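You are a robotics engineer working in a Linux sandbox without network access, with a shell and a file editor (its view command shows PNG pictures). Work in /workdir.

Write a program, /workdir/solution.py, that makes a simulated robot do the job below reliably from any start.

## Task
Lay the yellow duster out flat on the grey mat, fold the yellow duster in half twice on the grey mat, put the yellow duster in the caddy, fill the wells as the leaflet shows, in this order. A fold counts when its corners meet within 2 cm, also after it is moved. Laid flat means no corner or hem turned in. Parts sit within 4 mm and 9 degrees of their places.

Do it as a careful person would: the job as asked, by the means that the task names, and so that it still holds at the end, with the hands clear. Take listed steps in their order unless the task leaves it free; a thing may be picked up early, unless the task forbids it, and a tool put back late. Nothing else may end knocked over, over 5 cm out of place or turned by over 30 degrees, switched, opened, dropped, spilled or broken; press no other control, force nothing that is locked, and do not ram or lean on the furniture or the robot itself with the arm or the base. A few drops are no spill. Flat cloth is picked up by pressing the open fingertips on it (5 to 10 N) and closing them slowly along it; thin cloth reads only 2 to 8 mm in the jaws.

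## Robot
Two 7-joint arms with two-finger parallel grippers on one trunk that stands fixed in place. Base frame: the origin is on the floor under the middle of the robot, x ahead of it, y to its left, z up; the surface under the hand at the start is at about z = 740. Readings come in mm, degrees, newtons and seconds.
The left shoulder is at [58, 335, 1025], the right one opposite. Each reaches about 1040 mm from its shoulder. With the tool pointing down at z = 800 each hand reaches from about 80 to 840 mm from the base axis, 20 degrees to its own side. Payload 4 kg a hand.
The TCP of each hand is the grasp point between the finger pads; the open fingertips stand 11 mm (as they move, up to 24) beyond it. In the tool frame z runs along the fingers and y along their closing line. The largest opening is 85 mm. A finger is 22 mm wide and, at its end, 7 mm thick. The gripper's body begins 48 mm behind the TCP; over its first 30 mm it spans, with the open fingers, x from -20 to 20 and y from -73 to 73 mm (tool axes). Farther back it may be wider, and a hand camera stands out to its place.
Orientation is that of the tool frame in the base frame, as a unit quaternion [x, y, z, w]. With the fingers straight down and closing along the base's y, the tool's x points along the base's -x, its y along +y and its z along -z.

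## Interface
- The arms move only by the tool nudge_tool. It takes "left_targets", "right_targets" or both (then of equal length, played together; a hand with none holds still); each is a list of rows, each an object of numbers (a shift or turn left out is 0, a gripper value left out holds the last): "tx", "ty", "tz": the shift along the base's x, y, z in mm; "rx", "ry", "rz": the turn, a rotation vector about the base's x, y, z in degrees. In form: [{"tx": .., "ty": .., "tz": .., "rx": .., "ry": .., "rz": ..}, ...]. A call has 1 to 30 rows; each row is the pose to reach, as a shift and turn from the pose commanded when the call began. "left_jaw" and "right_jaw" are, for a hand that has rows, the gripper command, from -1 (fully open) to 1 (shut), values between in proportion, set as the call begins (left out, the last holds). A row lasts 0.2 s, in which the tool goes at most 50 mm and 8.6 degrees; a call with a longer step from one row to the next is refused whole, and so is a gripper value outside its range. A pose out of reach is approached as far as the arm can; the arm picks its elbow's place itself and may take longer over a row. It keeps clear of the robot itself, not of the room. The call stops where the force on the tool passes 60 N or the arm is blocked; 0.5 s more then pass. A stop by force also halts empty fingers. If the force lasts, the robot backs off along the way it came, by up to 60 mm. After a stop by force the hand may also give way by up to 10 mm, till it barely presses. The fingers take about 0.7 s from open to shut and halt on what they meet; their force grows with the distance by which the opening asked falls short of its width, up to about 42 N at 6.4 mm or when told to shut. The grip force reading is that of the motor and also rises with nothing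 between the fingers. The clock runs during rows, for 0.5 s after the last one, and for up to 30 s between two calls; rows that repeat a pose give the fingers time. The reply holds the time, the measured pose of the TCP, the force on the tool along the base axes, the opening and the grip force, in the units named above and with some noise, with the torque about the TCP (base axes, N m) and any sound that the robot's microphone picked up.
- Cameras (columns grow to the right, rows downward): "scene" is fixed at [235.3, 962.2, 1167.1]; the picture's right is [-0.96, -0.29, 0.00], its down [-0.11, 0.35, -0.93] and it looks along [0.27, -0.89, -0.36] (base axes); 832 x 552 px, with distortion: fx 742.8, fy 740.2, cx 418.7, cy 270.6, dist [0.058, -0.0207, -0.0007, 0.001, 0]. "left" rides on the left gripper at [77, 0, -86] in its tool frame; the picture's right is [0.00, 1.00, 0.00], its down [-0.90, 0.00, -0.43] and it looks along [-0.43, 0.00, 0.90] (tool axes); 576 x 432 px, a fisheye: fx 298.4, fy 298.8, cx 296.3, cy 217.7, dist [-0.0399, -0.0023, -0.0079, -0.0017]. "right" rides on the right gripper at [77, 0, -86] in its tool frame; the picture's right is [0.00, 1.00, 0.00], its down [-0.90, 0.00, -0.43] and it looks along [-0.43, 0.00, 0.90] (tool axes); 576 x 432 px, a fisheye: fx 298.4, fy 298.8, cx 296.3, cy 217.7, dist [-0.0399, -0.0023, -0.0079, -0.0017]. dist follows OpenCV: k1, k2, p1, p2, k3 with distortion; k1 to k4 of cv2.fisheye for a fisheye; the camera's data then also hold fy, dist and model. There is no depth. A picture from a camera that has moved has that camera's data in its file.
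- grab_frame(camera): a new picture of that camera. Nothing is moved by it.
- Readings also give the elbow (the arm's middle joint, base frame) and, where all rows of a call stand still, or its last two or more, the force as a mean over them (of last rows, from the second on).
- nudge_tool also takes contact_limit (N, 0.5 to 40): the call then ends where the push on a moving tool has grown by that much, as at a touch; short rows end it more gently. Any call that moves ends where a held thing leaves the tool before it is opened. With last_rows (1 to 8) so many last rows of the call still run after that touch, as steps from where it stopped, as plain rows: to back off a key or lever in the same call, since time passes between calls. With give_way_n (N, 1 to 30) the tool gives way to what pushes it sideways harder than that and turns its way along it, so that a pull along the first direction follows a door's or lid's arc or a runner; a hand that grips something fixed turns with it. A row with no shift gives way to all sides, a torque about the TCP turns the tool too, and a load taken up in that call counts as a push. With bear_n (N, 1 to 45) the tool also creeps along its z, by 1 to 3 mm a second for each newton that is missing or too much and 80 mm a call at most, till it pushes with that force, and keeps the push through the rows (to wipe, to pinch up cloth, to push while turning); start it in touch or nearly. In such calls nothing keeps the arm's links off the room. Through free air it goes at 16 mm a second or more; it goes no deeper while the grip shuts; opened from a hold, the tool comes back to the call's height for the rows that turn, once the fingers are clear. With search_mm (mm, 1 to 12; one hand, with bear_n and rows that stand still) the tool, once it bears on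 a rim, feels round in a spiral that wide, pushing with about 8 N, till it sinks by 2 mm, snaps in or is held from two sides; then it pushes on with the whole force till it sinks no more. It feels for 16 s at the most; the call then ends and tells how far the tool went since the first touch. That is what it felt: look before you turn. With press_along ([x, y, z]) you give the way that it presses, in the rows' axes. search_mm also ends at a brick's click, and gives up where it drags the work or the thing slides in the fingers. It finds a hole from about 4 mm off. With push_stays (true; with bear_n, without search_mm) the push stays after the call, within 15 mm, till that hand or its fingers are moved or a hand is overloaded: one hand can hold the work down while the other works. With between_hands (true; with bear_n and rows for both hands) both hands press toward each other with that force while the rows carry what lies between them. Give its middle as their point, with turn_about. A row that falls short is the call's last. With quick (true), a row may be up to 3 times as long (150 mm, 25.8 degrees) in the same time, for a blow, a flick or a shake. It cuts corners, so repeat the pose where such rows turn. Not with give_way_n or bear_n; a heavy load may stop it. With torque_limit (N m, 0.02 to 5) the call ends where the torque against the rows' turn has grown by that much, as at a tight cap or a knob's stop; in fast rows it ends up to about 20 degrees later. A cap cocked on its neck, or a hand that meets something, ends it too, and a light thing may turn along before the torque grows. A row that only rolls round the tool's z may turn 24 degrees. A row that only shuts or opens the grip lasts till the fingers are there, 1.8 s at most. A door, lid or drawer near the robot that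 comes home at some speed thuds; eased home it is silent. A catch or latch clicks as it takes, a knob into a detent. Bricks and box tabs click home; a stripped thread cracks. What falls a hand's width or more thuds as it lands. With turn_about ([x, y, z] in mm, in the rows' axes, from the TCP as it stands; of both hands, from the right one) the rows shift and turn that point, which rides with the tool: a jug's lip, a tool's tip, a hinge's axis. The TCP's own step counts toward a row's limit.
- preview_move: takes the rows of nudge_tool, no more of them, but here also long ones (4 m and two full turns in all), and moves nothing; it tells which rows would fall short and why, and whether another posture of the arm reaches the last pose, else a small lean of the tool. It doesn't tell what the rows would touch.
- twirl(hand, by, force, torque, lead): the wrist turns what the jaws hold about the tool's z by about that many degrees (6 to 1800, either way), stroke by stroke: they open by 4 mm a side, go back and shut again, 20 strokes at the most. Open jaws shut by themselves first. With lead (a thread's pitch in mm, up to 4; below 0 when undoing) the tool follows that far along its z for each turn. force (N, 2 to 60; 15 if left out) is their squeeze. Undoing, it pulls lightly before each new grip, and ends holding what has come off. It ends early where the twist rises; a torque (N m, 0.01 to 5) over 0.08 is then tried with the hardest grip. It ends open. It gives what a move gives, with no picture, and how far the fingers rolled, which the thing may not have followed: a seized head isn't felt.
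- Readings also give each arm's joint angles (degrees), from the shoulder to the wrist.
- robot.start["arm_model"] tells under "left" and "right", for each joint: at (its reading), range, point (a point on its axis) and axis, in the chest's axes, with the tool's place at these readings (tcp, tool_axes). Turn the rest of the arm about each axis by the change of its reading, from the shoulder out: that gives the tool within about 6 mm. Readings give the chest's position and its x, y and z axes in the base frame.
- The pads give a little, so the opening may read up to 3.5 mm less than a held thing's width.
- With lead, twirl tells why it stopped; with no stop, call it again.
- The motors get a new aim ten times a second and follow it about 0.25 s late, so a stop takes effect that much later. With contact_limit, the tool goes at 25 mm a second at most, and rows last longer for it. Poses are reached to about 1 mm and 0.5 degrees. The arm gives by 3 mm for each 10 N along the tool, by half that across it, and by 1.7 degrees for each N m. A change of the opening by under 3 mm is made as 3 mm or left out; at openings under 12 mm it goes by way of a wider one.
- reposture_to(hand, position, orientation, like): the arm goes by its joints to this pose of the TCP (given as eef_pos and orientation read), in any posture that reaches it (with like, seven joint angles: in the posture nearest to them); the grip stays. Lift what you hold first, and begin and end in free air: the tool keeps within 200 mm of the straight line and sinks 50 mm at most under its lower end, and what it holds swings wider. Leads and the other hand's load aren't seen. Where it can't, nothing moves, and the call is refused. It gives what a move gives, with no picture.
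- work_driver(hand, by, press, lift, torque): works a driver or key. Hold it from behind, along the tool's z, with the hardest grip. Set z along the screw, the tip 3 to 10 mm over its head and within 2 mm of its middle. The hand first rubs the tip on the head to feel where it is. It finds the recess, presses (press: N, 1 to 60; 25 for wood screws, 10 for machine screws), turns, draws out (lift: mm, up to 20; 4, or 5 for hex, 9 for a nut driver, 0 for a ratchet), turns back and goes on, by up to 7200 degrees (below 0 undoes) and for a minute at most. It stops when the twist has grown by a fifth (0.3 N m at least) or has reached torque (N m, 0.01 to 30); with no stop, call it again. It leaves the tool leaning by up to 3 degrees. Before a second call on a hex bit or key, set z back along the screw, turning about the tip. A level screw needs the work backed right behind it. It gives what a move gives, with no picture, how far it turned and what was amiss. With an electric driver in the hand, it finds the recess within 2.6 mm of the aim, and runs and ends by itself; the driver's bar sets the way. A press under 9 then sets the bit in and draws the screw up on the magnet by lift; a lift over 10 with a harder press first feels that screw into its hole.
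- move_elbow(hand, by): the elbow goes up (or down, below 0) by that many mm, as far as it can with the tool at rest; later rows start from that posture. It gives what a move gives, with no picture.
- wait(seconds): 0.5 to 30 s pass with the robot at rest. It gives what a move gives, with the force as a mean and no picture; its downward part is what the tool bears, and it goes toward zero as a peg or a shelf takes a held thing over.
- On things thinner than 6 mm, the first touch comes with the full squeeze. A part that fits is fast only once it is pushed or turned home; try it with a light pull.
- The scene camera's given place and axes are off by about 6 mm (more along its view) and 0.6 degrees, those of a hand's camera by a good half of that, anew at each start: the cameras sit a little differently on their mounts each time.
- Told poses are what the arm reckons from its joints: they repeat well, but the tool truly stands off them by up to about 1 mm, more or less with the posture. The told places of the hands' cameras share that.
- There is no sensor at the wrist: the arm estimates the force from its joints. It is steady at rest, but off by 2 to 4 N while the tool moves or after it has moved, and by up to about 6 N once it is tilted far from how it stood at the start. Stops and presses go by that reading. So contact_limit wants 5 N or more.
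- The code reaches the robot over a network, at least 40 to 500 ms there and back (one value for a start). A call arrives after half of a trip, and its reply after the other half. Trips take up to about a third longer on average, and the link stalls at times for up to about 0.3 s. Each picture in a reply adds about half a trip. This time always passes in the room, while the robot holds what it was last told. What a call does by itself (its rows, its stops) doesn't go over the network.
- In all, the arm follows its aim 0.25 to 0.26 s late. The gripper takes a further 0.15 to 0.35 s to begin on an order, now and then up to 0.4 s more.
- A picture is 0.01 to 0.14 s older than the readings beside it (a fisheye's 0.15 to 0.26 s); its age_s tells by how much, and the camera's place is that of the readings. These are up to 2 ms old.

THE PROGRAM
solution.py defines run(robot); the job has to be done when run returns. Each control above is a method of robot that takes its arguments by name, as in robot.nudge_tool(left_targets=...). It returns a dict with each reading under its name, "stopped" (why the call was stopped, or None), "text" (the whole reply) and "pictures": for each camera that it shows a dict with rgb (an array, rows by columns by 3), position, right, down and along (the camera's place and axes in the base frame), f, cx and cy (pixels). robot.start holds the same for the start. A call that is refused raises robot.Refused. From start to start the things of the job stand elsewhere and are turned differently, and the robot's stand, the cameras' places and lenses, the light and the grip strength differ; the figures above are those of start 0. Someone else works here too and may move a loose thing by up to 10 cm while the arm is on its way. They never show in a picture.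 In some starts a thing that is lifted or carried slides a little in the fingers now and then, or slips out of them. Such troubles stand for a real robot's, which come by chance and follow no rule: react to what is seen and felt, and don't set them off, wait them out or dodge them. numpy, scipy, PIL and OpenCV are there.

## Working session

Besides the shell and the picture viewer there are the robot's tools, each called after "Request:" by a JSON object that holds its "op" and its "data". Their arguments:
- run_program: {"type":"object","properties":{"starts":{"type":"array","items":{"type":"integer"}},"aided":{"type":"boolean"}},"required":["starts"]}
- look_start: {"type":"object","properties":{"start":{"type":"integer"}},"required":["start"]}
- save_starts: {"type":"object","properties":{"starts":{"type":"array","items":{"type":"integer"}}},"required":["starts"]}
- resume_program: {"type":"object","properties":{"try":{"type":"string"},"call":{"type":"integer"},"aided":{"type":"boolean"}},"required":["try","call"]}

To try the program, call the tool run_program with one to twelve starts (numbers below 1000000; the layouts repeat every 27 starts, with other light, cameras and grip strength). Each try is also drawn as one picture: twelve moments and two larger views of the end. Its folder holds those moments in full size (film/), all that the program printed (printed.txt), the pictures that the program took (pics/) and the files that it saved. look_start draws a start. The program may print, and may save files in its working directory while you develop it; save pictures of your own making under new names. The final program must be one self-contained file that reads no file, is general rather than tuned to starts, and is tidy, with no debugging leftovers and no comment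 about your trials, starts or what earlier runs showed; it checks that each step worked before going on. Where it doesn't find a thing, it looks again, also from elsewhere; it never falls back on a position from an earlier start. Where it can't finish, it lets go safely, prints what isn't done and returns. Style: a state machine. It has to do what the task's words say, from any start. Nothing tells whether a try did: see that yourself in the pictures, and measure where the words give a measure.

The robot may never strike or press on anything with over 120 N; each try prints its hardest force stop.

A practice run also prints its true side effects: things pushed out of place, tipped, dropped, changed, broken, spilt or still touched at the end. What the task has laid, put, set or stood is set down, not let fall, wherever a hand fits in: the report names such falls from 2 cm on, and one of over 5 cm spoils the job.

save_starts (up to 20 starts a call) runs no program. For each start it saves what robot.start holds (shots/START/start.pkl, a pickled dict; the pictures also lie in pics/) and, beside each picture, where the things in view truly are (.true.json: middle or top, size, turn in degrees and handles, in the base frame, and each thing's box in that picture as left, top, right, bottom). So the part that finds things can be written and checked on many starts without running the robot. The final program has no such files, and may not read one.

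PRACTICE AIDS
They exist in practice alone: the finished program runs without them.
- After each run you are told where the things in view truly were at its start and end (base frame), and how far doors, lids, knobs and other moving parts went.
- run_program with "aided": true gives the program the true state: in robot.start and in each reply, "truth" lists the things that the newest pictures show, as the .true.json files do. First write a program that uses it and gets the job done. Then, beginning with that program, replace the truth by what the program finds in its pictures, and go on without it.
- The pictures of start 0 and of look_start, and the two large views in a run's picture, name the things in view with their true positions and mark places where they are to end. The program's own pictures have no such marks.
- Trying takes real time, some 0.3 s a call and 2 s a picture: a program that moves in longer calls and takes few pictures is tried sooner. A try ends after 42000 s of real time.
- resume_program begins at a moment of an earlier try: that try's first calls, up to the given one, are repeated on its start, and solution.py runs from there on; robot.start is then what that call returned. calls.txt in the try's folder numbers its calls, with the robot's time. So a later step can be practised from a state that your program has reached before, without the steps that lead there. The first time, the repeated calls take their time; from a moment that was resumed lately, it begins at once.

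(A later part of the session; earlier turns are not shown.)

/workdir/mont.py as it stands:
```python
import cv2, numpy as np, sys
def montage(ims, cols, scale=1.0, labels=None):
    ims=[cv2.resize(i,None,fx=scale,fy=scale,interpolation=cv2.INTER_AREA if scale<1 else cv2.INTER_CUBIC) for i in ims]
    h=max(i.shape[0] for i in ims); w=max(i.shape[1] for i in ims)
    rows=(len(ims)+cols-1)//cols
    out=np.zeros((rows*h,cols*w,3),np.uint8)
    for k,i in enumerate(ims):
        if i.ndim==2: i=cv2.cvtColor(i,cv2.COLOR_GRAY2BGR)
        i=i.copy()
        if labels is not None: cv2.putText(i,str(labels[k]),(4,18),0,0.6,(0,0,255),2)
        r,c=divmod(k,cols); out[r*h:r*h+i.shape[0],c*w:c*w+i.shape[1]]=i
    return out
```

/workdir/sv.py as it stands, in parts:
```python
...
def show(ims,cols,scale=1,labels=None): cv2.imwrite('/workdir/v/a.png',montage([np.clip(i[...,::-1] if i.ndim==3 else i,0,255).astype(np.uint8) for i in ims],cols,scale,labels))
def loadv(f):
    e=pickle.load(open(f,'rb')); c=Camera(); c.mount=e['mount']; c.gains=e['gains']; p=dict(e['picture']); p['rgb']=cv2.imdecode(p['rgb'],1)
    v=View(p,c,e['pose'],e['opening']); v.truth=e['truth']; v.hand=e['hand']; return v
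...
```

```bash
cd /workdir; bash tr2.sh 088 check_strip
```

```text
== 351 0 -2 -2
   check_strip 110
    [3, -7]-[21, -7]  gaps 7 22 w
   #> strip 152 -148 longer 4 shear -4
   fold_twice 122
    [-5, -4]-[10, -3]  gaps 6 10 w0.0/0.0
   #> grips [-139.5    1.     3. ] [3.5 1.  1. ] 298
    [-5, -4]-[-10, -4]  gaps 6 11 w5.9
   #> skew 1.2 [ -18.  151.  -15. -145.] 5.9
   #> hem [2. 1. 1.]
    [-4, -5]-[-6, -2]  gaps 6 7 w2.3
   #> lost [] 1.6 2.3
    at [-3, -96, 21] -15,-6,-1 9,12,3 16,2,-3 -9,-7,0 | max 32 top 167 w1.6/2.3
    at [5, -42, 5] -6,-4,3 2,10,-4 10,-2,-1 -6,-2,2 | max 17 top 53 w3.5/2.3
   check_packet 178
    at [6, -41, 5] -6,-5,3 2,11,-4 10,-2,-1 -6,-3,1 | max 18 top 32 w22.2/22.2
   #> packet [158. 161.] 1 0.247
   stow 181
    at [8, -26, 5] -4,-4,3 0,9,-4 10,-3,-1 -7,-3,1 | max 17 top 53 w1.6
    at [-6, 185, 4] -2,-7,3 -1,14,-4 10,-2,0 -6,-5,2 | max 22 top 66 w1.6
    at [-9, 266, 6] 0,-2,3 -2,8,-3 8,-2,-1 -6,-4,2 | max 14 top 35 w1.6
   check_stowed 209
== 352 1 -2 -2
   check_strip 92
    [5, -16]-[11, -12]  gaps 16 16 w
   #> strip 145 -163 longer 11 shear 0
   fold_twice 104
    [-5, -9]-[-8, -6]  gaps 10 10 w0.0/0.0
   #> grips [-142.5   -8.     3. ] [ 5.5 -8.   1. ] 304
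    [1, -5]-[-10, -3]  gaps 5 10 w2.3
    [-4, -5]-[-19, -2]  gaps 6 19 w1.6
   #> lost [] 1.6 2.3
    at [-9, -173, 16] -15,-11,-2 5,12,4 12,4,-2 -2,-5,1 | max 31 top 164 w1.6/2.3
    at [-9, -172, 16] -16,-13,-2 5,14,4 12,6,-2 -2,-7,1 | max 34 top 164 w1.6/2.3
    at [-6, -126, 4] -6,-6,2 2,10,-2 6,-2,-2 -1,-2,2 | max 17 top 39 w1.6/2.9
   check_packet 153
    at [-11, -122, 4] -11,-4,2 7,10,-3 10,-2,-1 -5,-2,2 | max 23 top 33 w21.6/21.6
   #> packet [156. 162.] -6 0.243
   stow 156
    at [-11, -119, 8] -11,0,5 7,6,-7 10,-6,-5 -6,1,7 | max 24 top 35 w9.9
    at [-12, -106, 8] -10,0,6 8,4,-8 10,-6,-6 -6,2,8 | max 23 top 57 w9.9
    at [-14, 168, 3] -8,0,3 5,10,-2 9,-4,-2 -6,-6,2 | max 19 top 66 w9.9
    at [-18, 256, 7] -6,2,2 4,6,-4 8,-4,-2 -6,-4,3 | max 16 top 39 w9.9
   check_stowed 182
== 353 0 -2 -2
   check_strip 101
    [7, -6]-[5, -3]  gaps 9 6 w
   #> strip 152 -148 longer 4 shear -4
   fold_twice 113
    [-1, -4]-[-7, 0]  gaps 4 8 w0.0/0.0
   #> grips [-138.5    2.     3. ] [8.5 2.  1. ] 298
    [-4, 3]-[-22, 1]  gaps 5 22 w1.7
   #> skew 3.8 [ -13.  151.  -13. -142.] 1.7
   #> hem [-5.   2.5  1. ]
    [-5, -3]-[-14, -1]  gaps 5 14 w1.9
   #> lost [] 1.7 1.9
    at [-8, -96, 19] -19,-23,3 5,19,1 16,6,-3 -3,-1,-1 | max 48 top 164 w1.7/1.9
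    at [-10, -38, 5] -24,-8,1 12,20,-4 22,-6,0 -10,-6,4 | max 47 top 46 w1.7/2.4
   check_packet 168
    at [-10, -37, 5] -24,-8,1 12,19,-4 21,-5,0 -10,-5,3 | max 45 top 39 w21.6/22.3
   #> packet [150. 164.] 4 0.248
   stow 171
    at [-9, -33, 5] -19,-1,1 11,15,-4 20,-7,-1 -11,-8,4 | max 39 top 39 w2.4
    at [-9, -20, 5] -19,2,1 11,10,-4 20,-6,0 -11,-6,4 | max 39 top 53 w1.9
    at [-22, 176, 5] -18,-2,2 10,15,-3 20,-6,-1 -12,-7,1 | max 37 top 61 w1.9
    at [-17, 259, 7] -13,2,1 9,9,-4 18,-5,-1 -13,-6,3 | max 31 top 34 w2.9
   check_stowed 199
== 354 1 -2 -5
   check_strip 95
    [5, -11]-[3, -7]  gaps 12 8 w
   #> strip 148 -152 longer 4 shear -4
   fold_twice 107
    [-7, -9]-[-9, -3]  gaps 11 10 w0.0/0.0
   #> grips [-142.5   -5.5    3. ] [ 4.5 -2.5  1. ] 299
    [-2, -9]-[-7, -5]  gaps 9 9 w2.4
    [-8, -8]-[-18, -1]  gaps 11 18 w1.9
   #> lost [] 1.9 2.4
    at [-12, -131, 16] -10,-12,-1 0,20,3 6,3,-2 4,-12,1 | max 33 top 169 w1.9/2.4
    at [-12, -84, 4] -4,-6,2 -3,7,-2 7,1,0 1,-3,2 | max 13 top 32 w1.9/2.4
   check_packet 157
    at [-19, -75, 4] -9,-2,2 4,2,-3 12,-3,0 -6,2,1 | max 21 top 33 w22.1/22.4
   #> packet [160. 153.] -8 0.243
   stow 160
    at [-17, -69, 4] -7,5,2 2,-4,-3 10,-7,1 -6,5,1 | max 20 top 36 w1.9
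    at [-17, -61, 4] -7,7,2 2,-4,-3 11,-7,1 -7,5,1 | max 22 top 51 w1.9
    at [3, 154, 4] -4,8,2 1,-6,-3 10,-8,-1 -7,6,1 | max 22 top 57 w1.9
    at [-5, 241, 7] -2,8,1 1,-6,-4 8,-8,1 -8,7,1 | max 21 top 28 w1.9
   check_stowed 188
== 355 0 -2 -2
   check_strip 108
    [1, -16]-[9, -11]  gaps 16 14 w
   #> strip 145 -160 longer 7 shear -0
   fold_twice 120
    [-6, -11]-[-8, -4]  gaps 12 9 w0.0/0.0
   #> grips [-164.5   -7.5    3. ] [-18.5  -7.5   1. ] 301
    [-8, -5]-[-16, -6]  gaps 9 17 w7.3
   #> skew 5.2 [ -40.  147.  -33. -149.] 7.3
   #> hem [-25.  -3.   1.]
    [-4, -4]-[-14, -2]  gaps 5 14 w2.4
   #> lost [] 1.5 2.4
    at [-26, -150, 17] -10,-4,0 2,12,2 12,-4,0 -3,-4,-1 | max 22 top 164 w1.5/2.4
    at [-26, -90, 2] -5,-12,1 5,33,-1 5,-10,0 -5,-10,0 | max 46 top 34 w1.5/2.4
   check_packet 176
    at [-27, -87, 2] -8,-11,1 7,31,-1 8,-10,0 -8,-10,0 | max 44 top 25 w21.6/22.4
   #> packet [166. 153.] -5 0.241
   stow 179
    at [-26, -84, 3] -4,-4,2 6,28,-2 6,-13,-1 -9,-12,0 | max 42 top 37 w2.0
    at [-26, -77, 3] -2,1,2 4,22,-2 6,-12,-1 -10,-12,0 | max 36 top 53 w2.0
    at [4, 150, 2] 6,8,0 6,20,-1 2,-14,1 -14,-12,0 | max 38 top 59 w2.0
    at [7, 232, 5] 7,9,0 5,17,-2 3,-14,1 -14,-12,0 | max 34 top 36 w2.0
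   check_stowed 205
== 356 1 -2 -2
   check_strip 95
    [3, -7]-[5, -2]  gaps 7 5 w
   #> strip 145 -153 longer 4 shear -6
   fold_twice 107
    [-7, -5]-[-7, 1]  gaps 8 8 w0.0/0.0
   #> grips [-140.5   -4.     3. ] [ 6.5 -4.   1. ] 298
    [-3, -5]-[-4, -4]  gaps 5 6 w2.1
    [-5, -4]-[-12, -3]  gaps 6 12 w6.5
   #> lost [] 2.1 2.1
    at [0, -177, 19] -14,-9,0 5,16,3 13,-1,-1 -3,-6,-2 | max 31 top 166 w2.1/2.1
    at [2, -125, 4] -11,-5,1 6,11,-3 10,-2,1 -4,-3,1 | max 23 top 40 w2.1/2.3
   check_packet 158
    at [-4, -120, 4] -14,-4,1 10,9,-3 10,-3,0 -6,-2,1 | max 26 top 38 w22.1/22.4
   #> packet [151. 154.] 0 0.243
   stow 161
    at [-2, -119, 4] -11,-1,2 8,8,-2 9,-4,0 -7,-3,0 | max 21 top 37 w1.6
    at [-1, -105, 4] -10,-1,2 8,9,-2 10,-3,0 -7,-4,0 | max 20 top 49 w1.6
    at [43, 172, 2] -8,-3,4 6,14,-4 10,-5,0 -8,-7,0 | max 25 top 57 w1.6
    at [38, 256, 6] -6,0,2 6,8,-3 8,-4,0 -8,-6,1 | max 20 top 28 w1.6
   check_stowed 189
== 357 0 -2 -2
   check_strip 94
    [4, -6]-[3, -3]  gaps 7 4 w
   #> strip 148 -152 longer 4 shear -4
   fold_twice 106
    [-5, -3]-[-7, 0]  gaps 5 7 w0.0/0.0
   #> grips [-137.5   -3.     3. ] [ 7.5 -3.   1. ] 298
    [-6, 4]-[-8, -5]  gaps 7 9 w1.5
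   #> skew 13.4 [  -6.  147.  -16. -144.] 1.5
    [-1, 2]-[-4, -5]  gaps 2 7 w46.4
    [-5, -4]-[-4, -5]  gaps 6 6 w2.0
   #> skew 14.3 [  -6.  147.  -34. -149.] 2.0
    [0, -7]-[-3, -5]  gaps 7 6 w46.1
    [-2, -6]-[-4, -4]  gaps 6 6 w2.0
   #> skew 12.7 [  -5.  147.  -43. -150.] 2.0
   #> hem [-4.  -3.5  1. ]
    [5, -6]-[1, -10]  gaps 7 10 w2.4
   #> lost [] 2.0 2.4
    at [0, -86, 21] -10,-14,-3 18,18,17 6,4,-10 -14,-9,-4 | max 46 top 169 w2.0/2.4
    at [-1, -88, 21] -10,-15,-3 18,20,17 7,4,-10 -14,-10,-4 | max 49 top 169 w2.0/2.4
    at [-10, -37, 2] -8,-12,2 18,29,-2 8,-8,0 -18,-9,0 | max 53 top 27 w2.0/2.4
   check_packet 197
    at [-9, -35, 2] -9,-12,1 18,27,-1 9,-8,1 -19,-8,0 | max 50 top 22 w21.9/22.4
   #> packet [174. 158.] 5 0.258
   stow 200
    at [-8, -32, 3] -5,-6,1 17,24,-2 8,-9,0 -19,-8,0 | max 48 top 30 w10.9
    at [-8, -23, 4] -4,-3,1 16,17,-2 8,-8,0 -20,-6,0 | max 42 top 57 w10.9
    at [6, 174, 4] -4,-2,2 16,12,-2 8,-8,0 -20,-2,0 | max 39 top 61 w10.9
    at [17, 261, 6] -3,0,2 14,8,-2 8,-6,0 -19,-1,0 | max 34 top 28 w10.4
   check_stowed 226
== 358 1 -2 -5
   check_strip 100
    [6, -6]-[5, -3]  gaps 8 6 w
   #> strip 147 -152 longer 4 shear -5
   fold_twice 113
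    [-3, -3]-[-7, 1]  gaps 4 7 w0.0/0.0
   #> grips [-138.5   -5.     3. ] [ 8.5 -2.   1. ] 298
    [3, -3]-[-3, -3]  gaps 4 4 w2.3
    [-2, -1]-[-5, -5]  gaps 2 7 w2.0
   #> lost [] 2.0 2.3
    at [-6, -132, 18] -20,-22,1 11,14,3 13,4,-4 -5,4,-1 | max 47 top 165 w2.0/2.3
    at [-6, -134, 18] -20,-21,2 11,16,4 13,6,-4 -4,0,0 | max 48 top 165 w2.0/2.3
    at [-6, -82, 3] -10,-7,1 8,15,-2 6,-5,0 -3,-4,0 | max 28 top 40 w2.0/2.3
   check_packet 160
    at [-10, -77, 3] -16,0,1 12,10,-2 9,-6,1 -6,-5,-1 | max 29 top 36 w22.0/22.3
   #> packet [149. 159.] 0 0.242
   stow 163
   !! stow the left hand does not hold the duster
== 359 0 -2 -2
   check_strip 104
    [-21, -24]-[-2, -23]  gaps 31 23 w
   #> strip 155 -163 longer 4 shear 14
   check_strip 116
    [-9, -9]-[1, -7]  gaps 12 8 w0.0/0.0
   #> strip 154 -148 longer 4 shear -2
   fold_twice 128
    [-18, -5]-[-12, -4]  gaps 18 13 w0.0/0.0
   #> grips [-164.5    2.5    3. ] [-7.5  2.5  1. ] 299
    [-16, 3]-[-15, -18]  gaps 16 23 w6.4
   #> skew -1.8 [ -30.  154.  -20. -142.] 6.4
   #> hem [-17.   4.   1.]
    [-17, -5]-[-16, -12]  gaps 17 20 w2.0
   #> lost [] 1.6 2.0
    at [-34, -172, 17] -17,-9,0 -17,10,-1 21,4,-2 13,-5,2 | max 40 top 166 w1.6/2.0
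    at [-37, -127, 2] -18,-7,0 -15,5,-2 18,0,0 16,1,2 | max 36 top 36 w1.6/2.0
   check_packet 184
   #> packet [168. 156.] -1 0.254
   stow 187
    at [-36, -124, 2] -16,-5,0 -16,4,-2 16,0,0 14,0,2 | max 32 top 33 w2.0
    at [-34, -111, 2] -14,-4,1 -16,3,-2 16,1,0 14,1,2 | max 33 top 50 w1.6
    at [-2, 174, 2] -12,-5,0 -18,4,0 16,2,0 14,0,2 | max 33 top 58 w1.6
    at [-10, 256, 5] -7,-4,2 -18,5,-3 14,0,0 12,-1,1 | max 32 top 33 w2.0
   check_stowed 213
== 360 1 -2 -2
   check_strip 95
    [7, -14]-[8, -12]  gaps 15 14 w
   #> strip 144 -163 longer 8 shear 1
   fold_twice 108
    [-3, -9]-[-7, -7]  gaps 9 10 w0.0/0.0
   #> grips [-151.5   -8.5    3. ] [-4.5 -8.5  1. ] 303
    [1, -7]-[-6, -6]  gaps 7 9 w2.0
    [-5, -6]-[-17, -3]  gaps 7 17 w5.2
   #> lost [] 1.5 2.0
    at [-10, -90, 20] -14,-16,-2 9,18,6 18,13,-3 -13,-15,-2 | max 43 top 167 w1.5/2.0
    at [-10, -92, 19] -14,-14,-1 8,16,6 18,11,-2 -13,-13,-2 | max 40 top 167 w1.5/2.0
    at [-11, -44, 4] -8,-5,2 0,10,-2 15,2,-2 -7,-6,2 | max 24 top 35 w1.5/2.5
   check_packet 157
    at [-9, -41, 3] -9,-6,2 0,11,-2 15,2,-1 -7,-6,2 | max 25 top 33 w21.5/22.5
   #> packet [149. 156.] 1 0.232
   stow 160
    at [-8, -36, 4] -8,-4,2 0,8,-2 15,1,-2 -7,-6,2 | max 23 top 37 w2.0
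    at [-5, -20, 4] -8,-4,2 0,8,-2 15,2,-2 -6,-6,2 | max 24 top 53 w1.5
    at [21, 160, 4] -7,-4,2 -2,10,-2 15,2,0 -5,-6,0 | max 22 top 66 w1.5
    at [22, 242, 6] -7,-4,2 -2,6,-2 14,2,-2 -5,-6,2 | max 22 top 40 w1.5
   check_stowed 186
== 361 0 -2 -2
   check_strip 94
    [4, -10]-[6, -10]  gaps 10 12 w
   #> strip 151 -155 longer 6 shear 1
   fold_twice 106
    [-3, -6]-[-9, -5]  gaps 6 10 w0.0/0.0
   #> grips [-139.5   -2.     3. ] [ 9.5 -2.   1. ] 302
    [-9, 4]-[-18, -9]  gaps 9 20 w4.0
   #> skew 6.8 [ -10.  150.  -10. -145.] 4.0
    [-5, 2]-[-15, -6]  gaps 5 16 w46.0
    [-9, -1]-[-13, -3]  gaps 9 13 w6.8
   #> skew 7.2 [ -10.  148.  -16. -143.] 6.8
    [-6, -2]-[-13, -3]  gaps 6 13 w46.0
    [-8, 0]-[-13, -3]  gaps 8 13 w1.6
   #> skew 7.4 [ -10.  148.  -21. -142.] 1.6
   #> hem [-2.  1.  1.]
    [8, 11]-[-10, -8]  gaps 13 13 w2.9
   #> lost [] 1.6 2.9
    at [-10, -110, 22] 2,-24,9 0,17,5 8,10,-8 -10,-3,-5 | max 41 top 174 w1.6/2.9
    at [1, -52, 2] 5,-6,-2 0,16,-2 5,6,0 -11,-17,4 | max 35 top 33 w1.6/2.9
   check_packet 195
   #> packet [152. 162.] -1 0.236
   stow 198
    at [2, -50, 3] 6,-3,-1 -1,14,-2 6,5,-1 -10,-16,3 | max 31 top 32 w1.9
    at [2, -39, 4] 8,2,0 -2,10,-3 4,2,-1 -10,-14,3 | max 25 top 54 w1.9
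    at [-23, 179, 2] 9,0,2 -2,13,-4 4,0,0 -11,-12,2 | max 27 top 62 w1.9
    at [-6, 264, 6] 10,2,-1 -2,8,-3 3,0,-1 -10,-10,5 | max 24 top 35 w1.9
   check_stowed 224
    at [-6, 265, 6] 10,1,-1 -2,9,-3 3,0,-1 -11,-9,5 | max 24 top 35 w19.9
== 362 1 -2 -5
   check_strip 96
    [2, -16]-[6, -11]  gaps 16 12 w
   #> strip 148 -158 longer 7 shear 1
   fold_twice 109
    [-4, -12]-[-8, -5]  gaps 12 9 w0.0/0.0
   #> grips [-159.5   -8.5    3. ] [-12.5  -5.5   1. ] 303
    [2, -8]-[-7, -3]  gaps 8 8 w2.0
    [-4, -5]-[-9, -5]  gaps 6 10 w8.1
   #> lost [] 1.7 2.0
    at [-20, -100, 18] -20,-2,-3 12,9,5 20,-4,0 -12,-2,-1 | max 39 top 165 w1.7/2.0
    at [-16, -40, 2] -9,-8,0 2,12,-1 19,1,2 -11,-6,-1 | max 30 top 41 w3.2/2.3
   check_packet 162
   #> packet [173. 160.] 5 0.248
   stow 165
    at [-15, -40, 2] -7,-9,0 1,13,-1 18,2,2 -11,-5,0 | max 29 top 25 w1.7
    at [-14, -30, 2] -6,-6,0 0,10,-2 18,2,2 -11,-6,0 | max 29 top 49 w1.7
    at [22, 168, 2] -6,-4,1 4,15,-2 16,-3,1 -14,-7,-1 | max 31 top 55 w1.7
    at [26, 252, 5] -3,-2,1 2,9,-2 15,-2,0 -13,-5,0 | max 28 top 29 w1.7
   check_stowed 193
```

```bash
cd /workdir; ls -la --time-style=full-iso dev/*.txt dev/*.py | awk '{print $6,$7,$5,$9}' | sort; grep -n "def " dev/h_cloth_scoop.py.txt; ls runs | sed 's/_.*//' | uniq -c | awk '{printf "%s:%s ", $2,$1}'
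```

```text
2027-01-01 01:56:23.055114755 2278 dev/survey.py
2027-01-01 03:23:24.051589761 391 dev/_c.py
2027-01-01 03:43:27.621356296 29 dev/flat.py
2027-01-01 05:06:21.984271986 20815 dev/h_cloth_scoop.py.txt
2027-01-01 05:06:22.018266613 796 dev/lay.py
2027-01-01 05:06:22.081270573 654 dev/_rim.py
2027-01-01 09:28:41.587189884 2076 dev/mock.py
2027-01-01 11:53:59.727352970 1594 dev/_v.py
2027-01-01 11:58:42.553312430 19485 dev/h_cloth_082.py.txt
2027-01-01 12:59:29.139176504 739 dev/resume.py
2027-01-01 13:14:12.410397465 562 dev/t1.py
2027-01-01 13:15:30.123133348 791 dev/_leaf.py
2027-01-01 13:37:59.206669033 242 dev/_b.py
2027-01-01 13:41:46.249791130 568 dev/_bt.py
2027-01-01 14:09:03.974847009 1396 dev/_t_b.py
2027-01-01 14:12:43.846439771 1235 dev/_t_p.py
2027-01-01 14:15:39.882971237 47 dev/bot.py
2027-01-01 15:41:16.114740575 1132 dev/_f2.py
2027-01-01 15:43:10.386735443 904 dev/_strip.py
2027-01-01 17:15:41.838465096 125 dev/var.py
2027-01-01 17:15:41.845797859 153 dev/starts.py
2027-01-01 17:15:41.849276221 3199 dev/log.py
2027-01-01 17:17:08.738805179 1712 dev/_smoke.py
13:def pad_at(point, tool, opening, outward):
20:def way_off_rim(site, point, wanted):
22:    def beyond(points):
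38:    def press(self, hands):
45:    def check_grip(self, hands, least=0.6):
50:    def touch(self, places, opening):
55:    def ease(self, hands):
63:    def tighten(self, hands):
69:    def pinch(self, places, opening, steps=0):
79:    def wipe(self, shifts, jaws=None):
85:    def tug(self, tugs):
97:    def rise(self, hands, height):
100:    def scoop(self, edges, inward, tools, openings, depth=19):
105:        def poses(way, z, share=1.0, opening=99):
109:        def path(*steps):
120:    def carry(self, paths, **options):
131:    def park(self, *hands):
134:    def see_mat_top(self, x, y):
140:    def find_duster(self):
156:    def left_edge(self):
161:    def corner_pose(self, hand, point, turned, other=None):
167:    def corner_paths(self, steps):
173:    def clear_corners(self):
177:        def in_reach(pull):
192:    def pinch_corner(self, hand, corner, edge, tool):
205:    def lay_flat(self):
218:        def short_of(points, *ways):
233:    def peek(self):
236:    def check_flat(self):
248:    def stretch(self):
258:    def fold_once(self):
273:        def spine(hand, x, z, lean=10):
305:    def check_strip(self):
309:    def fold_twice(self):
318:        def tool(hand, lean):
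321:        def leaning_in(hand, share):
333:        def path(*steps):
357:    def check_packet(self):
361:    def stow(self):
367:        def leaning_in(_, share):
375:        def path(*steps):
385:    def check_stowed(self):
003:1 004:1 005:1 006:1 007:4 008:1 009:3 010:2 011:2 012:1 013:2 014:1 015:1 016:1 017:1 018:1 019:1 020:1 021:1 022:1 023:1 024:1 025:1 026:1 027:1 028:1 029:1 030:1 031:1 032:1 033:1 034:1 035:1 036:1 037:1 038:1 039:1 040:1 041:1 042:1 043:1 044:1 045:1 046:1 047:1 048:1 049:1 050:1 051:1 052:1 053:1 054:1 055:1 056:1 057:1 058:1 059:1 060:1 061:1 062:1 063:1 064:1 065:4 066:12 067:11 068:6 069:10 070:2 071:2 072:3 073:6 074:4 075:4 076:12 077:6 078:8 079:8 080:8 081:8 082:8 083:12 084:1 085:1 086:4 087:10 088:12 
```

```bash
cd /workdir; cat sv.py; cat dev/_strip.py; cat dev/resume.py dev/t1.py; ls runs/088_start351 runs/088_start351/pics | head -120 | tr '\n' ' '
```

```text
import glob,pickle,cv2,numpy as np
from lib import *
from mont import montage
np.set_printoptions(precision=2,suppress=True,linewidth=170)
def surveys(): return sorted(glob.glob('/workdir/runs/*/survey.pkl'),key=lambda f:int(f.split('start')[1].split('/')[0])%27)
def load(f):
    d=pickle.load(open(f,'rb')); mounts={h:Camera() for h in HANDS}; views=[]
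    for e in d['log']:
        p=dict(e['picture']); p['rgb']=cv2.imdecode(p['rgb'],1)
        v=View(p,mounts[e['hand']],e['pose'],e['opening']); v.tag=e['tag']; v.hand=e['hand']; views.append(v)
    for h in HANDS: mounts[h].balance([v for v in views if v.hand==h])
    return int(f.split('start')[1].split('/')[0]),views,d['truth'],mounts
def tframe(T,name='grey mat',z=744):
    t=T[name]; return Frame([*t['centre'][:2],z],wrap(t['yaw']+90))
def show(ims,cols,scale=1,labels=None): cv2.imwrite('/workdir/v/a.png',montage([np.clip(i[...,::-1] if i.ndim==3 else i,0,255).astype(np.uint8) for i in ims],cols,scale,labels))
def loadv(f):
    e=pickle.load(open(f,'rb')); c=Camera(); c.mount=e['mount']; c.gains=e['gains']; p=dict(e['picture']); p['rgb']=cv2.imdecode(p['rgb'],1)
    v=View(p,c,e['pose'],e['opening']); v.truth=e['truth']; v.hand=e['hand']; return v
def loadmat(d):
    s=pickle.load(open(d+'/state.pkl','rb')); return Frame(*s['mat'])
from sv import *
import re
def strips(runs,which=0,state='check_strip'):
    for d in sorted(sum([glob.glob(f'runs/{r}_*') for r in runs],[])):
        L=open(d+'/log.txt').read(); segs=[s for s in L.split('\n## ') if s.startswith(state)]
        if len(segs)<=which: continue
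        ns=[int(x) for x in re.findall(r'(\d+) look left',segs[which])]
        views=[loadv(f'{d}/view{n:03d}l.pkl') for n in ns]; mat=loadmat(d)
        yield d,views,mat,mat.local(views[-1].truth['yellow duster']['own_corners'])
def topview(views,mat,xs,ys,k=2,z=1):
    X,Y=np.arange(*xs,1/k)[::-1],np.arange(*ys,1/k)[::-1]; G=grid(mat,X,Y,z); im=np.zeros(G.shape,np.float32); kn=np.zeros(G.shape[:2],bool)
    for v in views:
        rgb,cl=v.sample(G,v.rgb,v.clear); m=(cl>0.99)&~kn; im[m]=rgb[m]; kn|=m
    return np.ascontiguousarray(np.clip(im,0,255).astype(np.uint8)),lambda p:(int((Y[0]-p[1])*k),int((X[0]-p[0])*k))
# resume harness: FROM = run number; then(job) gives the first state
def run(robot):
    global JOB
    n=int(os.getcwd().split('start')[-1]); s=pickle.load(open(f'/workdir/runs/{FROM}_start{n}/state.pkl','rb'))
    spy=Spy(robot); first=pickle.load(open('/workdir/shots/0/start.pkl','rb'))
    spy.start={'arm_model':first['arm_model'],'chest position':first['chest position'],**robot.start,'pictures':first['pictures']}
    JOB=job=Job(spy); job.mat=Frame(*s['mat'])
    for h,(mount,gains) in s['cameras'].items(): job.rig.cameras[h].mount,job.rig.cameras[h].gains=mount,gains
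    if 'left_eef_pos' not in robot.start: job.rig.call('wait',seconds=0.5)
    job.survey=lambda: then(job)
    job.run(); log('## end',job.rig.robot.n,rel())
FROM='083'
def then(job):
    rig,mat=job.rig,job.mat
    def corner():
        p=Patch([rig.look_at(LEFT,mat.at(-120,-110),90,200)],mat,(-200,-30),(-200,-30)); d=p.outline@CORNER_WAYS[3]; return p.outline[d>d.max()-5].mean(0)
    c=corner(); rig.tug({LEFT:(mat.world(c-CORNER_WAYS[3]*6),-CORNER_WAYS[3]@mat.axes*30)})
    c=corner(); rig.tug({LEFT:(mat.world(c-CORNER_WAYS[3]*16),(CORNER_WAYS[3]*214-c*[1,1,0])@mat.axes)})
    c=corner(); rig.tug({LEFT:(mat.world(c-CORNER_WAYS[3]*22),CORNER_WAYS[3]@mat.axes*30),RIGHT:(mat.at(60,-100,2),mat.ex)})
    corner()
runs/088_start351: calls.txt film film.png log.txt pics printed.txt solution.py state.pkl view000l.pkl view000r.pkl view003r.pkl view005r.pkl view008l.pkl view010l.pkl view013r.pkl view020r.pkl view028r.pkl view031l.pkl view042r.pkl view057l.pkl view059l.pkl view061l.pkl view070l.pkl view072l.pkl view074l.pkl view082l.pkl view084l.pkl view086l.pkl view100l.pkl view106l.pkl view108l.pkl view113l.pkl view115l.pkl view117l.pkl view125l.pkl view127l.pkl view129l.pkl view146r.pkl view162l.pkl view163r.pkl view170l.pkl view171r.pkl view174l.pkl view175r.pkl view181l.pkl view183l.pkl view185l.pkl view197l.pkl view198r.pkl view200l.pkl view201r.pkl view203l.pkl view204r.pkl view206l.pkl view207r.pkl view211l.pkl  runs/088_start351/pics: 000_left.json 000_left.png 000_right.json 000_right.png 000_scene.json 000_scene.png 005_right.json 005_right.png 008_right.json 008_right.png 012_left.json 012_left.png 015_left.json 015_left.png 019_right.json 019_right.png 027_right.json 027_right.png 037_right.json 037_right.png 041_left.json 041_left.png 055_right.json 055_right.png 074_left.json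 074_left.png 076_left.json 076_left.png 079_left.json 079_left.png 090_left.json 090_left.png 092_left.json 092_left.png 094_left.json 094_left.png 104_left.json 104_left.png 106_left.json 106_left.png 108_left.json 108_left.png 125_left.json 125_left.png 131_left.json 131_left.png 134_left.json 134_left.png 139_left.json 139_left.png 141_left.json 141_left.png 144_left.json 144_left.png 153_left.json 153_left.png 155_left.json 155_left.png 157_left.json 157_left.png 176_right.json 
```

```bash
cd /workdir; sed -n 98,128p dev/h_cloth_scoop.py.txt; sed -n 305,360p dev/h_cloth_scoop.py.txt; for r in 040 045 050 052 054 056 058 060 062; do echo == $r; tail -n 4 runs/${r}_*/log.txt | cut -c1-200; done
```

```text
        self.nudge({hand: [{"tz": height * k} for k in (0.3, 1.0)] for hand in hands})

    def scoop(self, edges, inward, tools, openings, depth=19):
        """Slide a finger under the layers that stand over the mat's edge, and shut on them.

        Edges are points at the foot of the mat's edge; tools(hand, share) leans the finger in by that share.
        """
        def poses(way, z, share=1.0, opening=99):
            return {hand: pad_at(edge + inward * way + UP * z, tools(hand, share), min(opening, openings[hand]), -inward)
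                    for hand, edge in edges.items()}

        def path(*steps):
            return {hand: [poses(*step)[hand] for step in steps] for hand in edges}

        self.go(path((-14, 20), (-14, -0.3)), jaws=openings, step=8)
        self.go(path((-1, -0.3)), step=1.5)
        self.go(path((2, 4), (12, 13), (depth, 15)), step=1.5)
        for opening, z, share in ((32, 14, 0.6), (20, 12, 0.2), (12, 11, 0), (0, 11, 0)):
            self.move(poses(depth, z, share, opening), dict.fromkeys(edges, opening), step=3, swing=3)
        self.tighten(edges)
        self.check_grip(edges, 1.0)

    def carry(self, paths, **options):
        """Move with the cloth in the hands, and check that it is still there."""
        stopped = self.move(paths, **{"swing": 5, **options})
        self.check_grip(paths)
        if stopped:
            raise Setback(f"a move with the duster was stopped: {stopped}")


class DusterSteps:
    def check_strip(self):
        self.duster = self.see_mat_top(-90, 0)
        return self.fold_twice

    def fold_twice(self):
        """Scoop up the strip's right end and turn it over onto the left end."""
        rig, mat = self.rig, self.mat
        end = self.duster.extent(90, -170, -60)
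        xs, yaws, openings = {LEFT: -168, RIGHT: -57}, {LEFT: 0, RIGHT: 180}, {LEFT: 56, RIGHT: 44}
        edges = {hand: mat.at(xs[hand], -MAT_HALF, -4) for hand in HANDS}
        out = {RIGHT: 0, LEFT: rig.roomy(LEFT, range(0, 36, 3), lambda lean: [
            pad_at(edges[LEFT] - mat.ey * 14 + UP * 30, mat.tool(0, lean, 8), 56, -mat.ey)], 0)}

        def tool(hand, lean):
            return mat.tool(yaws[hand], out[hand], lean)

        def leaning_in(hand, share):
            return tool(hand, share * (8 if hand == LEFT else 10))

        hover = {hand: pad_at(edges[hand] - mat.ey * 14 + UP * 30, leaning_in(hand, 1), openings[hand], -mat.ey) for hand in HANDS}
        rig.fly({LEFT: hover[LEFT]}, {LEFT: openings[LEFT]})
        rig.fly({RIGHT: (hover[RIGHT][0] + mat.at(70, -70) - mat.origin, hover[RIGHT][1])}, {RIGHT: openings[RIGHT]})
        rig.go({RIGHT: hover[RIGHT]}, step=20)
        rig.scoop(edges, mat.ey, leaning_in, openings)

        back = {hand: rig.roomy(hand, (20, 15, 10, 5, 0), lambda lean: [tips_at(mat.at(xs[hand], end + 12, 22), tool(hand, -lean))])
                for hand in HANDS}

        def path(*steps):
            return {hand: [tips_at(mat.at(xs[hand], y, z), tool(hand, -share * back[hand])) for y, z, share in steps] for hand in HANDS}

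        rig.carry(path((-140, 55, 0), (-90, 90, 0.25), (-30, 100, 0.5), (20, 80, 0.5), (end - 65, 40, 0.75), (end - 48, 14, 1)), step=12)
        strip, bands = self.duster, {LEFT: (-176, -160), RIGHT: (-64, -48)}
        ys = dict.fromkeys(HANDS, end - 48)
        for round_ in range(3):
            seen = {hand: Patch([rig.look(hand)], mat, (-260, 40), (-130, 200), 5) for hand in HANDS}
            short = {hand: 2 * (seen[hand].span(90, *bands[hand]) + FOLD_LOSS) - strip.span(90, *bands[hand]) for hand in HANDS}
            if round_ == 0:
                aside = (seen[RIGHT].extent(0, end - 22, end - 12) - strip.extent(0, -170, -160)
                         - seen[LEFT].extent(180, end - 22, end - 12) + strip.extent(180, -170, -160)) / 2
                xs = {hand: xs[hand] + aside for hand in HANDS}
            print("short", {hand: round(short[hand], 1) for hand in HANDS}, round(aside, 1))
            if max(short.values()) < 3:
                break
            ys = {hand: ys[hand] + 0.85 * max(short[hand], 0) for hand in HANDS}
            for z in (20, 11):
                rig.carry({hand: path((ys[hand] - (z - 11) / 2, z, 1))[hand] for hand in HANDS}, step=6)
        self.peek()
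        rig.move({hand: path((ys[hand] + 10, 12, 1))[hand] for hand in HANDS}, dict.fromkeys(HANDS, 24), step=4)
        rig.go({hand: path((ys[hand] + 30, 20, 1), (ys[hand] + 38, 100, 0.5))[hand] for hand in HANDS}, step=12, swing=5)
        return self.check_packet

    def check_packet(self):
        self.duster = self.see_mat_top(-90, 50)
        return self.stow

== 040
== 045
== 050
== 052
== 054
== 056
== 058
== 060
== 062tail: cannot open 'runs/040_*/log.txt' for reading: No such file or directory
tail: cannot open 'runs/045_*/log.txt' for reading: No such file or directory
tail: cannot open 'runs/050_*/log.txt' for reading: No such file or directory
tail: cannot open 'runs/052_*/log.txt' for reading: No such file or directory
tail: cannot open 'runs/054_*/log.txt' for reading: No such file or directory
tail: cannot open 'runs/056_*/log.txt' for reading: No such file or directory
tail: cannot open 'runs/058_*/log.txt' for reading: No such file or directory
tail: cannot open 'runs/060_*/log.txt' for reading: No such file or directory
tail: cannot open 'runs/062_*/log.txt' for reading: No such file or directory
```

```bash
cd /workdir; python - <<E
from sv import *
d='runs/088_start351'
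ims=[loadv(f'{d}/view{n}.pkl').raw for n in ('162l','163r','170l','171r','174l','175r','181l','185l','211l')]
show(ims,3,1)
E
```

```text
(no output)
```

View /workdir/v/a.png

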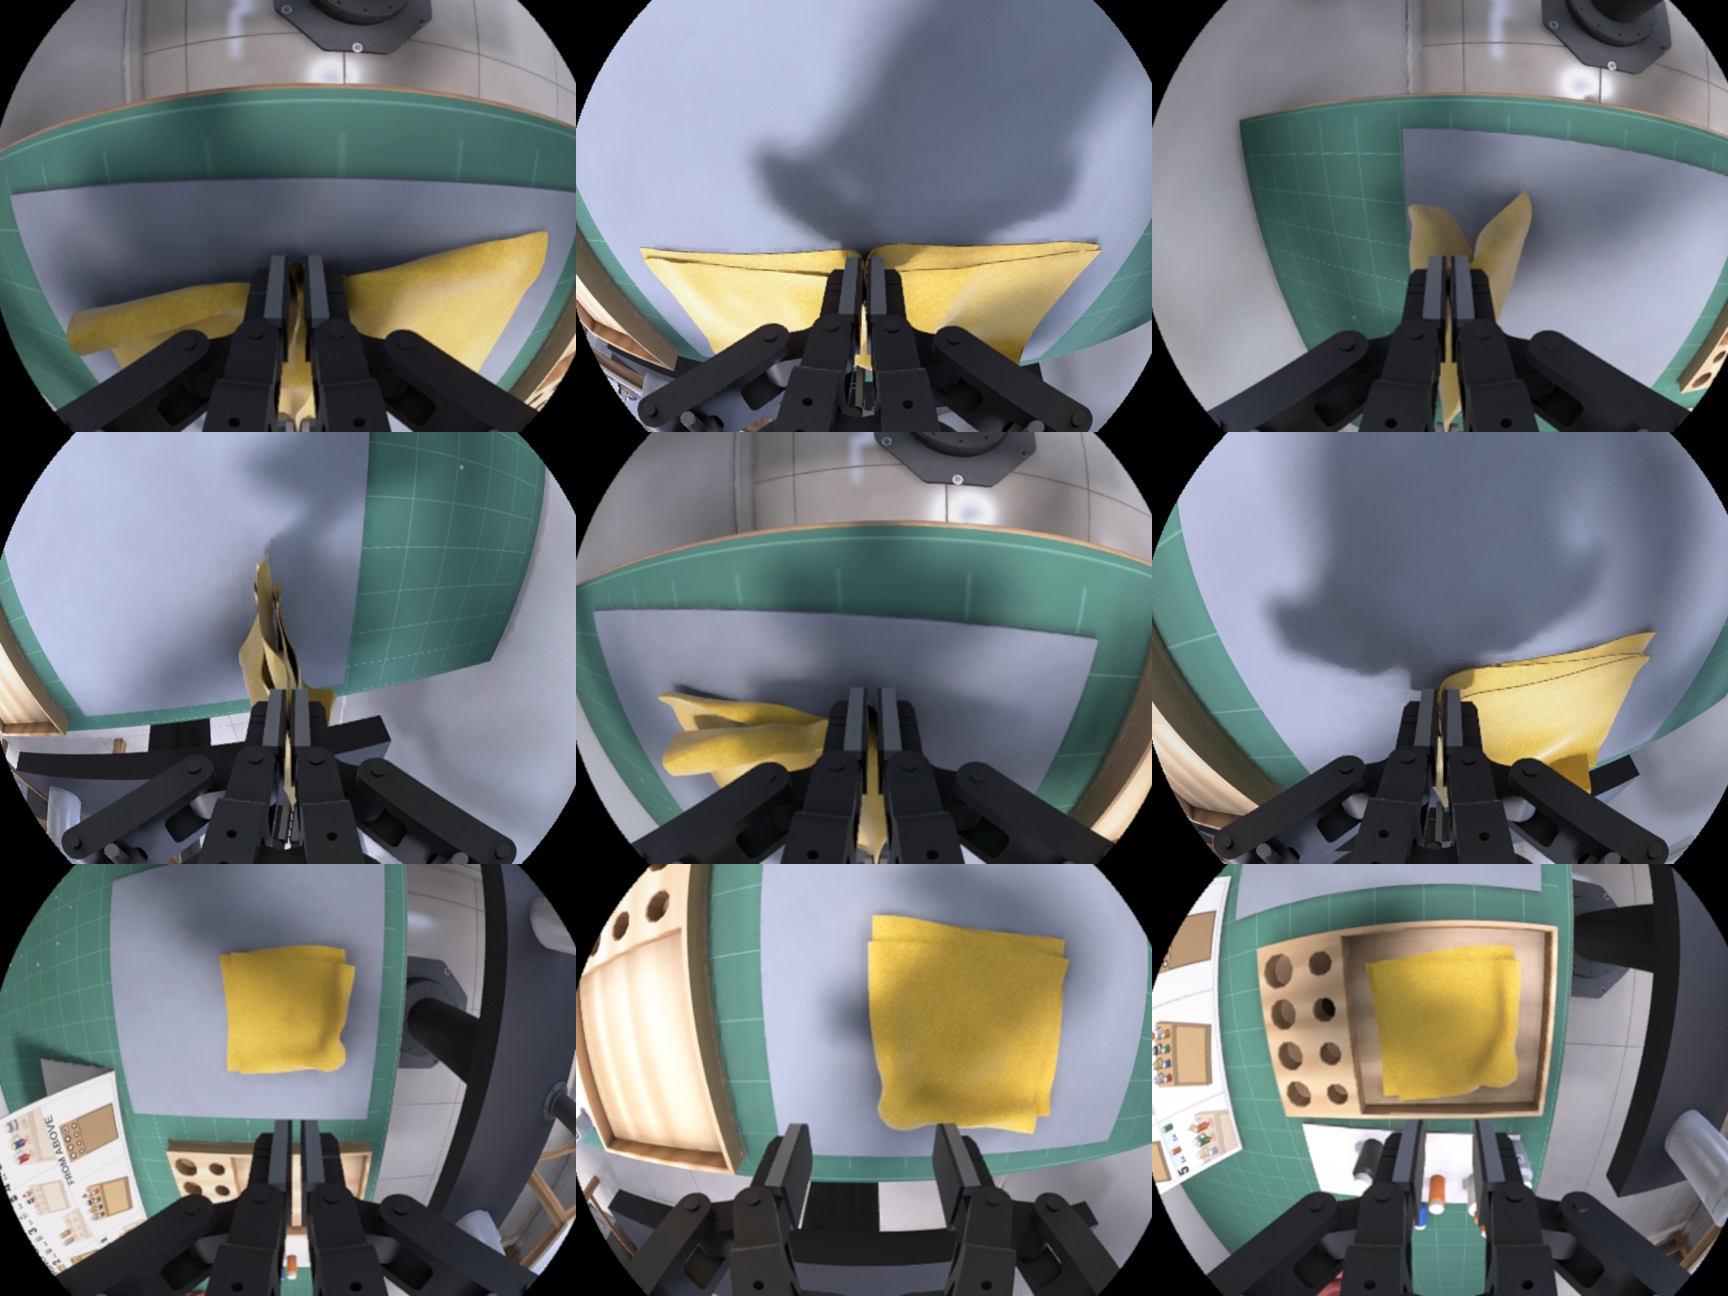

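```bash
cd /workdir; for r in 036 038 040 042 044 046 048 050 051 052 053 054 055 056 057 058 059 060 061 062 063 064 065; do for d in runs/${r}_*; do echo "== $d $(grep -c scoop $d/solution.py)"; tail -n 3 $d/printed.txt | cut -c1-170; done; done | head -120
```

```text
== runs/036_start11 0
29  left t 160.6 p [473.2, 277.6, 780.4] F [2.3, 0.7, 1.1] w 3.3 g 39.0 q [15.7, 37.5, 12.3, 112.2, -14.4, 31.7, 48.7] 
   duster [[456.0, 289.0, 772.0], [468.0, 276.0, 747.0], [458.0, 282.0, 752.0], [459.0, 292.0, 769.0]] open 0.22 top 786.0
   duster [[451.0, 284.0, 768.0], [468.0, 276.0, 747.0], [459.0, 283.0, 749.0], [456.0, 291.0, 767.0]] open 0.22 top 785.0
== runs/038_start11 0
   rel [[-191, -190, -3], [-180, 108, -3], [-155, 107, 2], [-167, -186, 2]] top 29.0 open 0.47
   duster [[418.0, -303.0, 741.0], [408.0, -5.0, 741.0], [433.0, -4.0, 746.0], [441.0, -297.0, 746.0]] open 0.47 top 773.0
   rel [[-191, -190, -3], [-180, 108, -3], [-155, 107, 2], [-167, -186, 2]] top 29.0 open 0.47
== runs/040_start11 0
   rel [[-197, -191, -3], [-186, 108, -3], [-178, 106, 3], [-189, -188, 3]] top 25.0 open 0.48
   duster [[412.0, -304.0, 741.0], [402.0, -5.0, 741.0], [410.0, -7.0, 747.0], [420.0, -301.0, 747.0]] open 0.48 top 769.0
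   rel [[-197, -191, -3], [-186, 108, -3], [-178, 106, 3], [-189, -188, 3]] top 25.0 open 0.48
== runs/042_start11 3
Refused: row 1 steps farther than a row can; nothing moved
== runs/044_start11 0
   rel [[21, -189, -1], [16, 111, 2], [10, 121, 1], [16, -174, 1]] top 15.0 open 0.53
   duster [[629.0, -287.0, 743.0], [603.0, 12.0, 746.0], [597.0, 21.0, 745.0], [623.0, -272.0, 745.0]] open 0.53 top 759.0
   rel [[21, -189, -1], [16, 111, 2], [10, 121, 1], [16, -174, 1]] top 15.0 open 0.53
== runs/046_start11 0
   rel [[23, -193, 1], [20, 108, 2], [10, 119, 1], [11, -179, 1]] top 21.0 open 0.52
   duster [[630.0, -286.0, 746.0], [601.0, 12.0, 746.0], [597.0, 19.0, 745.0], [618.0, -278.0, 745.0]] open 0.53 top 758.0
   rel [[22, -188, 2], [14, 111, 2], [10, 119, 1], [11, -179, 1]] top 14.0 open 0.53
== runs/048_start11 0
    assert np.linalg.norm(d)<25; drag(b,{h:d},3,4); b.show(h); b.look(h); rel(b)
           ^^^^^^^^^^^^^^^^^^^^
AssertionError
== runs/050_start11 0
43  right t 99.1 p [474.5, -274.1, 769.8] F [1.5, 0.8, 1.1] w 0.0 g 31.4 q [-3.2, 39.9, -15.3, 111.9, 19.5, 30.1, 68.5] 
   rel [[-155, -188, 1], [-150, 113, 1], [-165, 112, 1], [-154, -188, 2]] top 21.0 open 0.52
   rel [[-155, -188, 1], [-150, 113, 1], [-166, 112, 1], [-154, -187, 2]] top 21.0 open 0.52
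== runs/051_start11 2
29  right t 124.7 p [494.6, 9.0, 777.1] F [2.6, -1.5, 0.1] w 2.1 g 38.6 q [55.4, 61.8, 17.7, 61.9, 3.3, 74.2, -41.8] 
   rel [[-152, 122, 15], [-150, 113, 1], [-155, 116, 2], [-141, 121, 7]] top 35.0 open 0.26
   rel [[-152, 122, 15], [-150, 113, 1], [-155, 116, 2], [-141, 121, 7]] top 35.0 open 0.26
== runs/052_start11 0
   rel [[-152, 113, 16], [-150, 113, 1], [-154, 116, 1], [-147, 114, 16]] top 27.0 open 0.26
   rel [[-153, 115, 6], [-150, 113, 1], [-154, 116, 2], [-149, 116, 5]] top 26.0 open 0.26
   rel [[-153, 115, 6], [-150, 113, 1], [-154, 116, 2], [-149, 116, 5]] top 26.0 open 0.26
== runs/053_start11 0
28  left t 177.8 p [462.2, 287.7, 780.5] F [1.7, -1.3, 1.7] w 3.6 g 4.1 q [8.9, 36.2, 4.2, 114.4, -4.8, 29.3, 39.7] 
   duster [[454.0, 301.0, 756.0], [536.0, 82.0, 741.0], [455.0, 291.0, 747.0], [466.0, 302.0, 750.0]] open 0.27 top 791.0
   duster [[454.0, 301.0, 756.0], [536.0, 82.0, 741.0], [455.0, 291.0, 747.0], [466.0, 302.0, 750.0]] open 0.27 top 791.0
== runs/054_start11 1
   rel [[-116, 157, 4], [-114, 137, 1], [-111, 175, 1], [-86, 127, 2]] top 28.0 open 0.28
   rel [[-116, 157, 3], [-114, 137, 1], [-111, 175, 1], [-86, 127, 2]] top 27.0 open 0.28
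   rel [[-116, 157, 3], [-114, 137, 1], [-111, 175, 1], [-86, 127, 2]] top 27.0 open 0.28
== runs/055_start11 0
   rel [[122, -15, 2], [115, -11, 1], [-185, -9, 0], [-180, -11, 1]] top 13.0 open 0.53
   rel [[116, -13, 2], [115, -11, 1], [-185, -9, 1], [-184, -10, 1]] top 14.0 open 0.52
   rel [[117, -16, 2], [115, -11, 1], [-185, -9, 0], [-183, -9, 1]] top 14.0 open 0.52
== runs/056_start11 2
   rel [[-110, -49, 1], [-128, -33, 1], [-115, -2, 25], [-115, 1, 26]] top 26.0 open 0.28
   rel [[-110, -49, 1], [-128, -34, 1], [-130, -4, 5], [-128, -3, 6]] top 24.0 open 0.29
   rel [[-110, -49, 1], [-128, -34, 1], [-130, -4, 5], [-128, -3, 6]] top 24.0 open 0.29
== runs/057_start11 0
   rel [[-189, -140, 0], [-183, 160, 1], [-187, 165, 1], [-183, -133, 1]] top 22.0 open 0.51
{'left': np.float64(-52.08868114563153), 'right': np.float64(-54.25721758836648)}
   rel [[-188, -140, 0], [-183, 160, 1], [-186, 164, 2], [-181, -133, 2]] top 16.0 open 0.53
== runs/058_start11 0
   rel [[-188, 166, 13], [-184, 161, 0], [-188, 167, 1], [-193, 154, 15]] top 48.0 open 0.26
35  left t 133.4 p [379.0, 35.3, 867.0] F [2.2, -0.3, 0.7] w 27.9 g 0.1 q [85.3, 29.1, 52.2, 121.7, -40.9, 28.3, -100.0] 
35  right t 133.4 p [526.9, 80.4, 867.8] F [2.0, 0.8, -0.8] w 27.9 g 0.1 q [45.5, 61.4, 8.5, 38.8, -3.3, 90.8, -36.3] 
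== runs/059_start11 0
   rel [[-161, 186, 8], [-184, 160, 1], [-184, 164, 2], [-166, 177, 5]] top 21.0 open 0.26
43  left t 138.7 p [378.4, 37.6, 866.4] F [0.9, -0.2, -0.2] w 27.9 g 0.0 q [84.9, 28.7, 51.9, 122.4, -41.5, 27.6, -98.6] 
43  right t 138.7 p [561.6, 48.1, 867.8] F [1.1, 0.0, -1.1] w 27.9 g 0.0 q [44.9, 57.7, 26.8, 48.9, -24.9, 82.9, -110.3] 
== runs/060_start11 0
    C=rel(b); assert b.r['right_width']>1
                     ^^^^^^^^^^^^^^^^^^^^
AssertionError
== runs/061_start11 0
   rel [[-137, 88, 4], [-183, 160, 1], [-183, 161, 2], [-164, 164, 9]] top 31.0 open 0.24
41  left t 139.5 p [378.7, 33.8, 867.9] F [2.0, -0.5, 0.1] w 15.6 g 0.1 q [86.1, 29.6, 53.4, 121.3, -41.5, 29.2, -99.4] 
41  right t 139.5 p [562.3, 42.1, 867.6] F [0.0, -0.3, -2.5] w 15.9 g 0.1 q [43.7, 57.0, 24.7, 50.2, -23.6, 81.9, -110.3] 
== runs/062_start11 0
   rel [[-200, 153, 6], [-184, 157, 0], [-184, 156, 2], [-165, 176, 11]] top 19.0 open 0.28
45  left t 142.8 p [383.8, 34.9, 867.5] F [1.2, -0.8, -0.2] w 15.9 g 0.0 q [84.0, 29.2, 51.2, 121.1, -40.1, 28.2, -99.8] 
45  right t 142.8 p [571.5, 44.1, 868.5] F [1.7, 1.0, -1.1] w 15.9 g 0.0 q [42.8, 58.6, 24.5, 46.2, -23.4, 84.1, -110.9] 
== runs/063_start11 0
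   rel [[-185, 112, 11], [-186, 113, 1], [-188, 118, 1], [-175, 113, 11]] top 23.0 open 0.28
61  left t 123.6 p [414.5, 27.0, 867.4] F [1.8, 0.7, 0.0] w 24.3 g 0.0 q [12.9, 31.8, -38.5, 111.7, 37.8, 33.6, 101.1] 
61  right t 123.6 p [523.2, 35.1, 868.7] F [1.6, 0.5, -2.2] w 24.0 g 0.1 q [48.4, 51.4, 13.7, 60.6, -2.2, 74.5, -34.4] 
== runs/064_start11 0
33  left t 174.4 p [474.7, 268.5, 782.3] F [1.4, 0.7, 1.4] w 17.7 g 0.1 q [23.8, 35.6, 22.1, 120.4, -38.1, 21.9, -61.3] 
   duster [[470.0, 289.0, 764.0], [469.0, 288.0, 747.0], [468.0, 292.0, 749.0], [470.0, 291.0, 751.0]] open 0.22 top 779.0
36  left t 177.9 p [464.1, 270.3, 890.2] F [1.8, -1.1, 0.5] w 17.7 g 0.0 q [36.6, 24.0, 38.6, 113.9, -23.4, 43.7, -74.6] 
== runs/065_start12 0
repose 12 9 total 48
== runs/065_start15 0
repose 5 9 total 45
== runs/065_start18 0
repose 6 10 total 44
== runs/065_start4 0
repose 5 10 total 45
```

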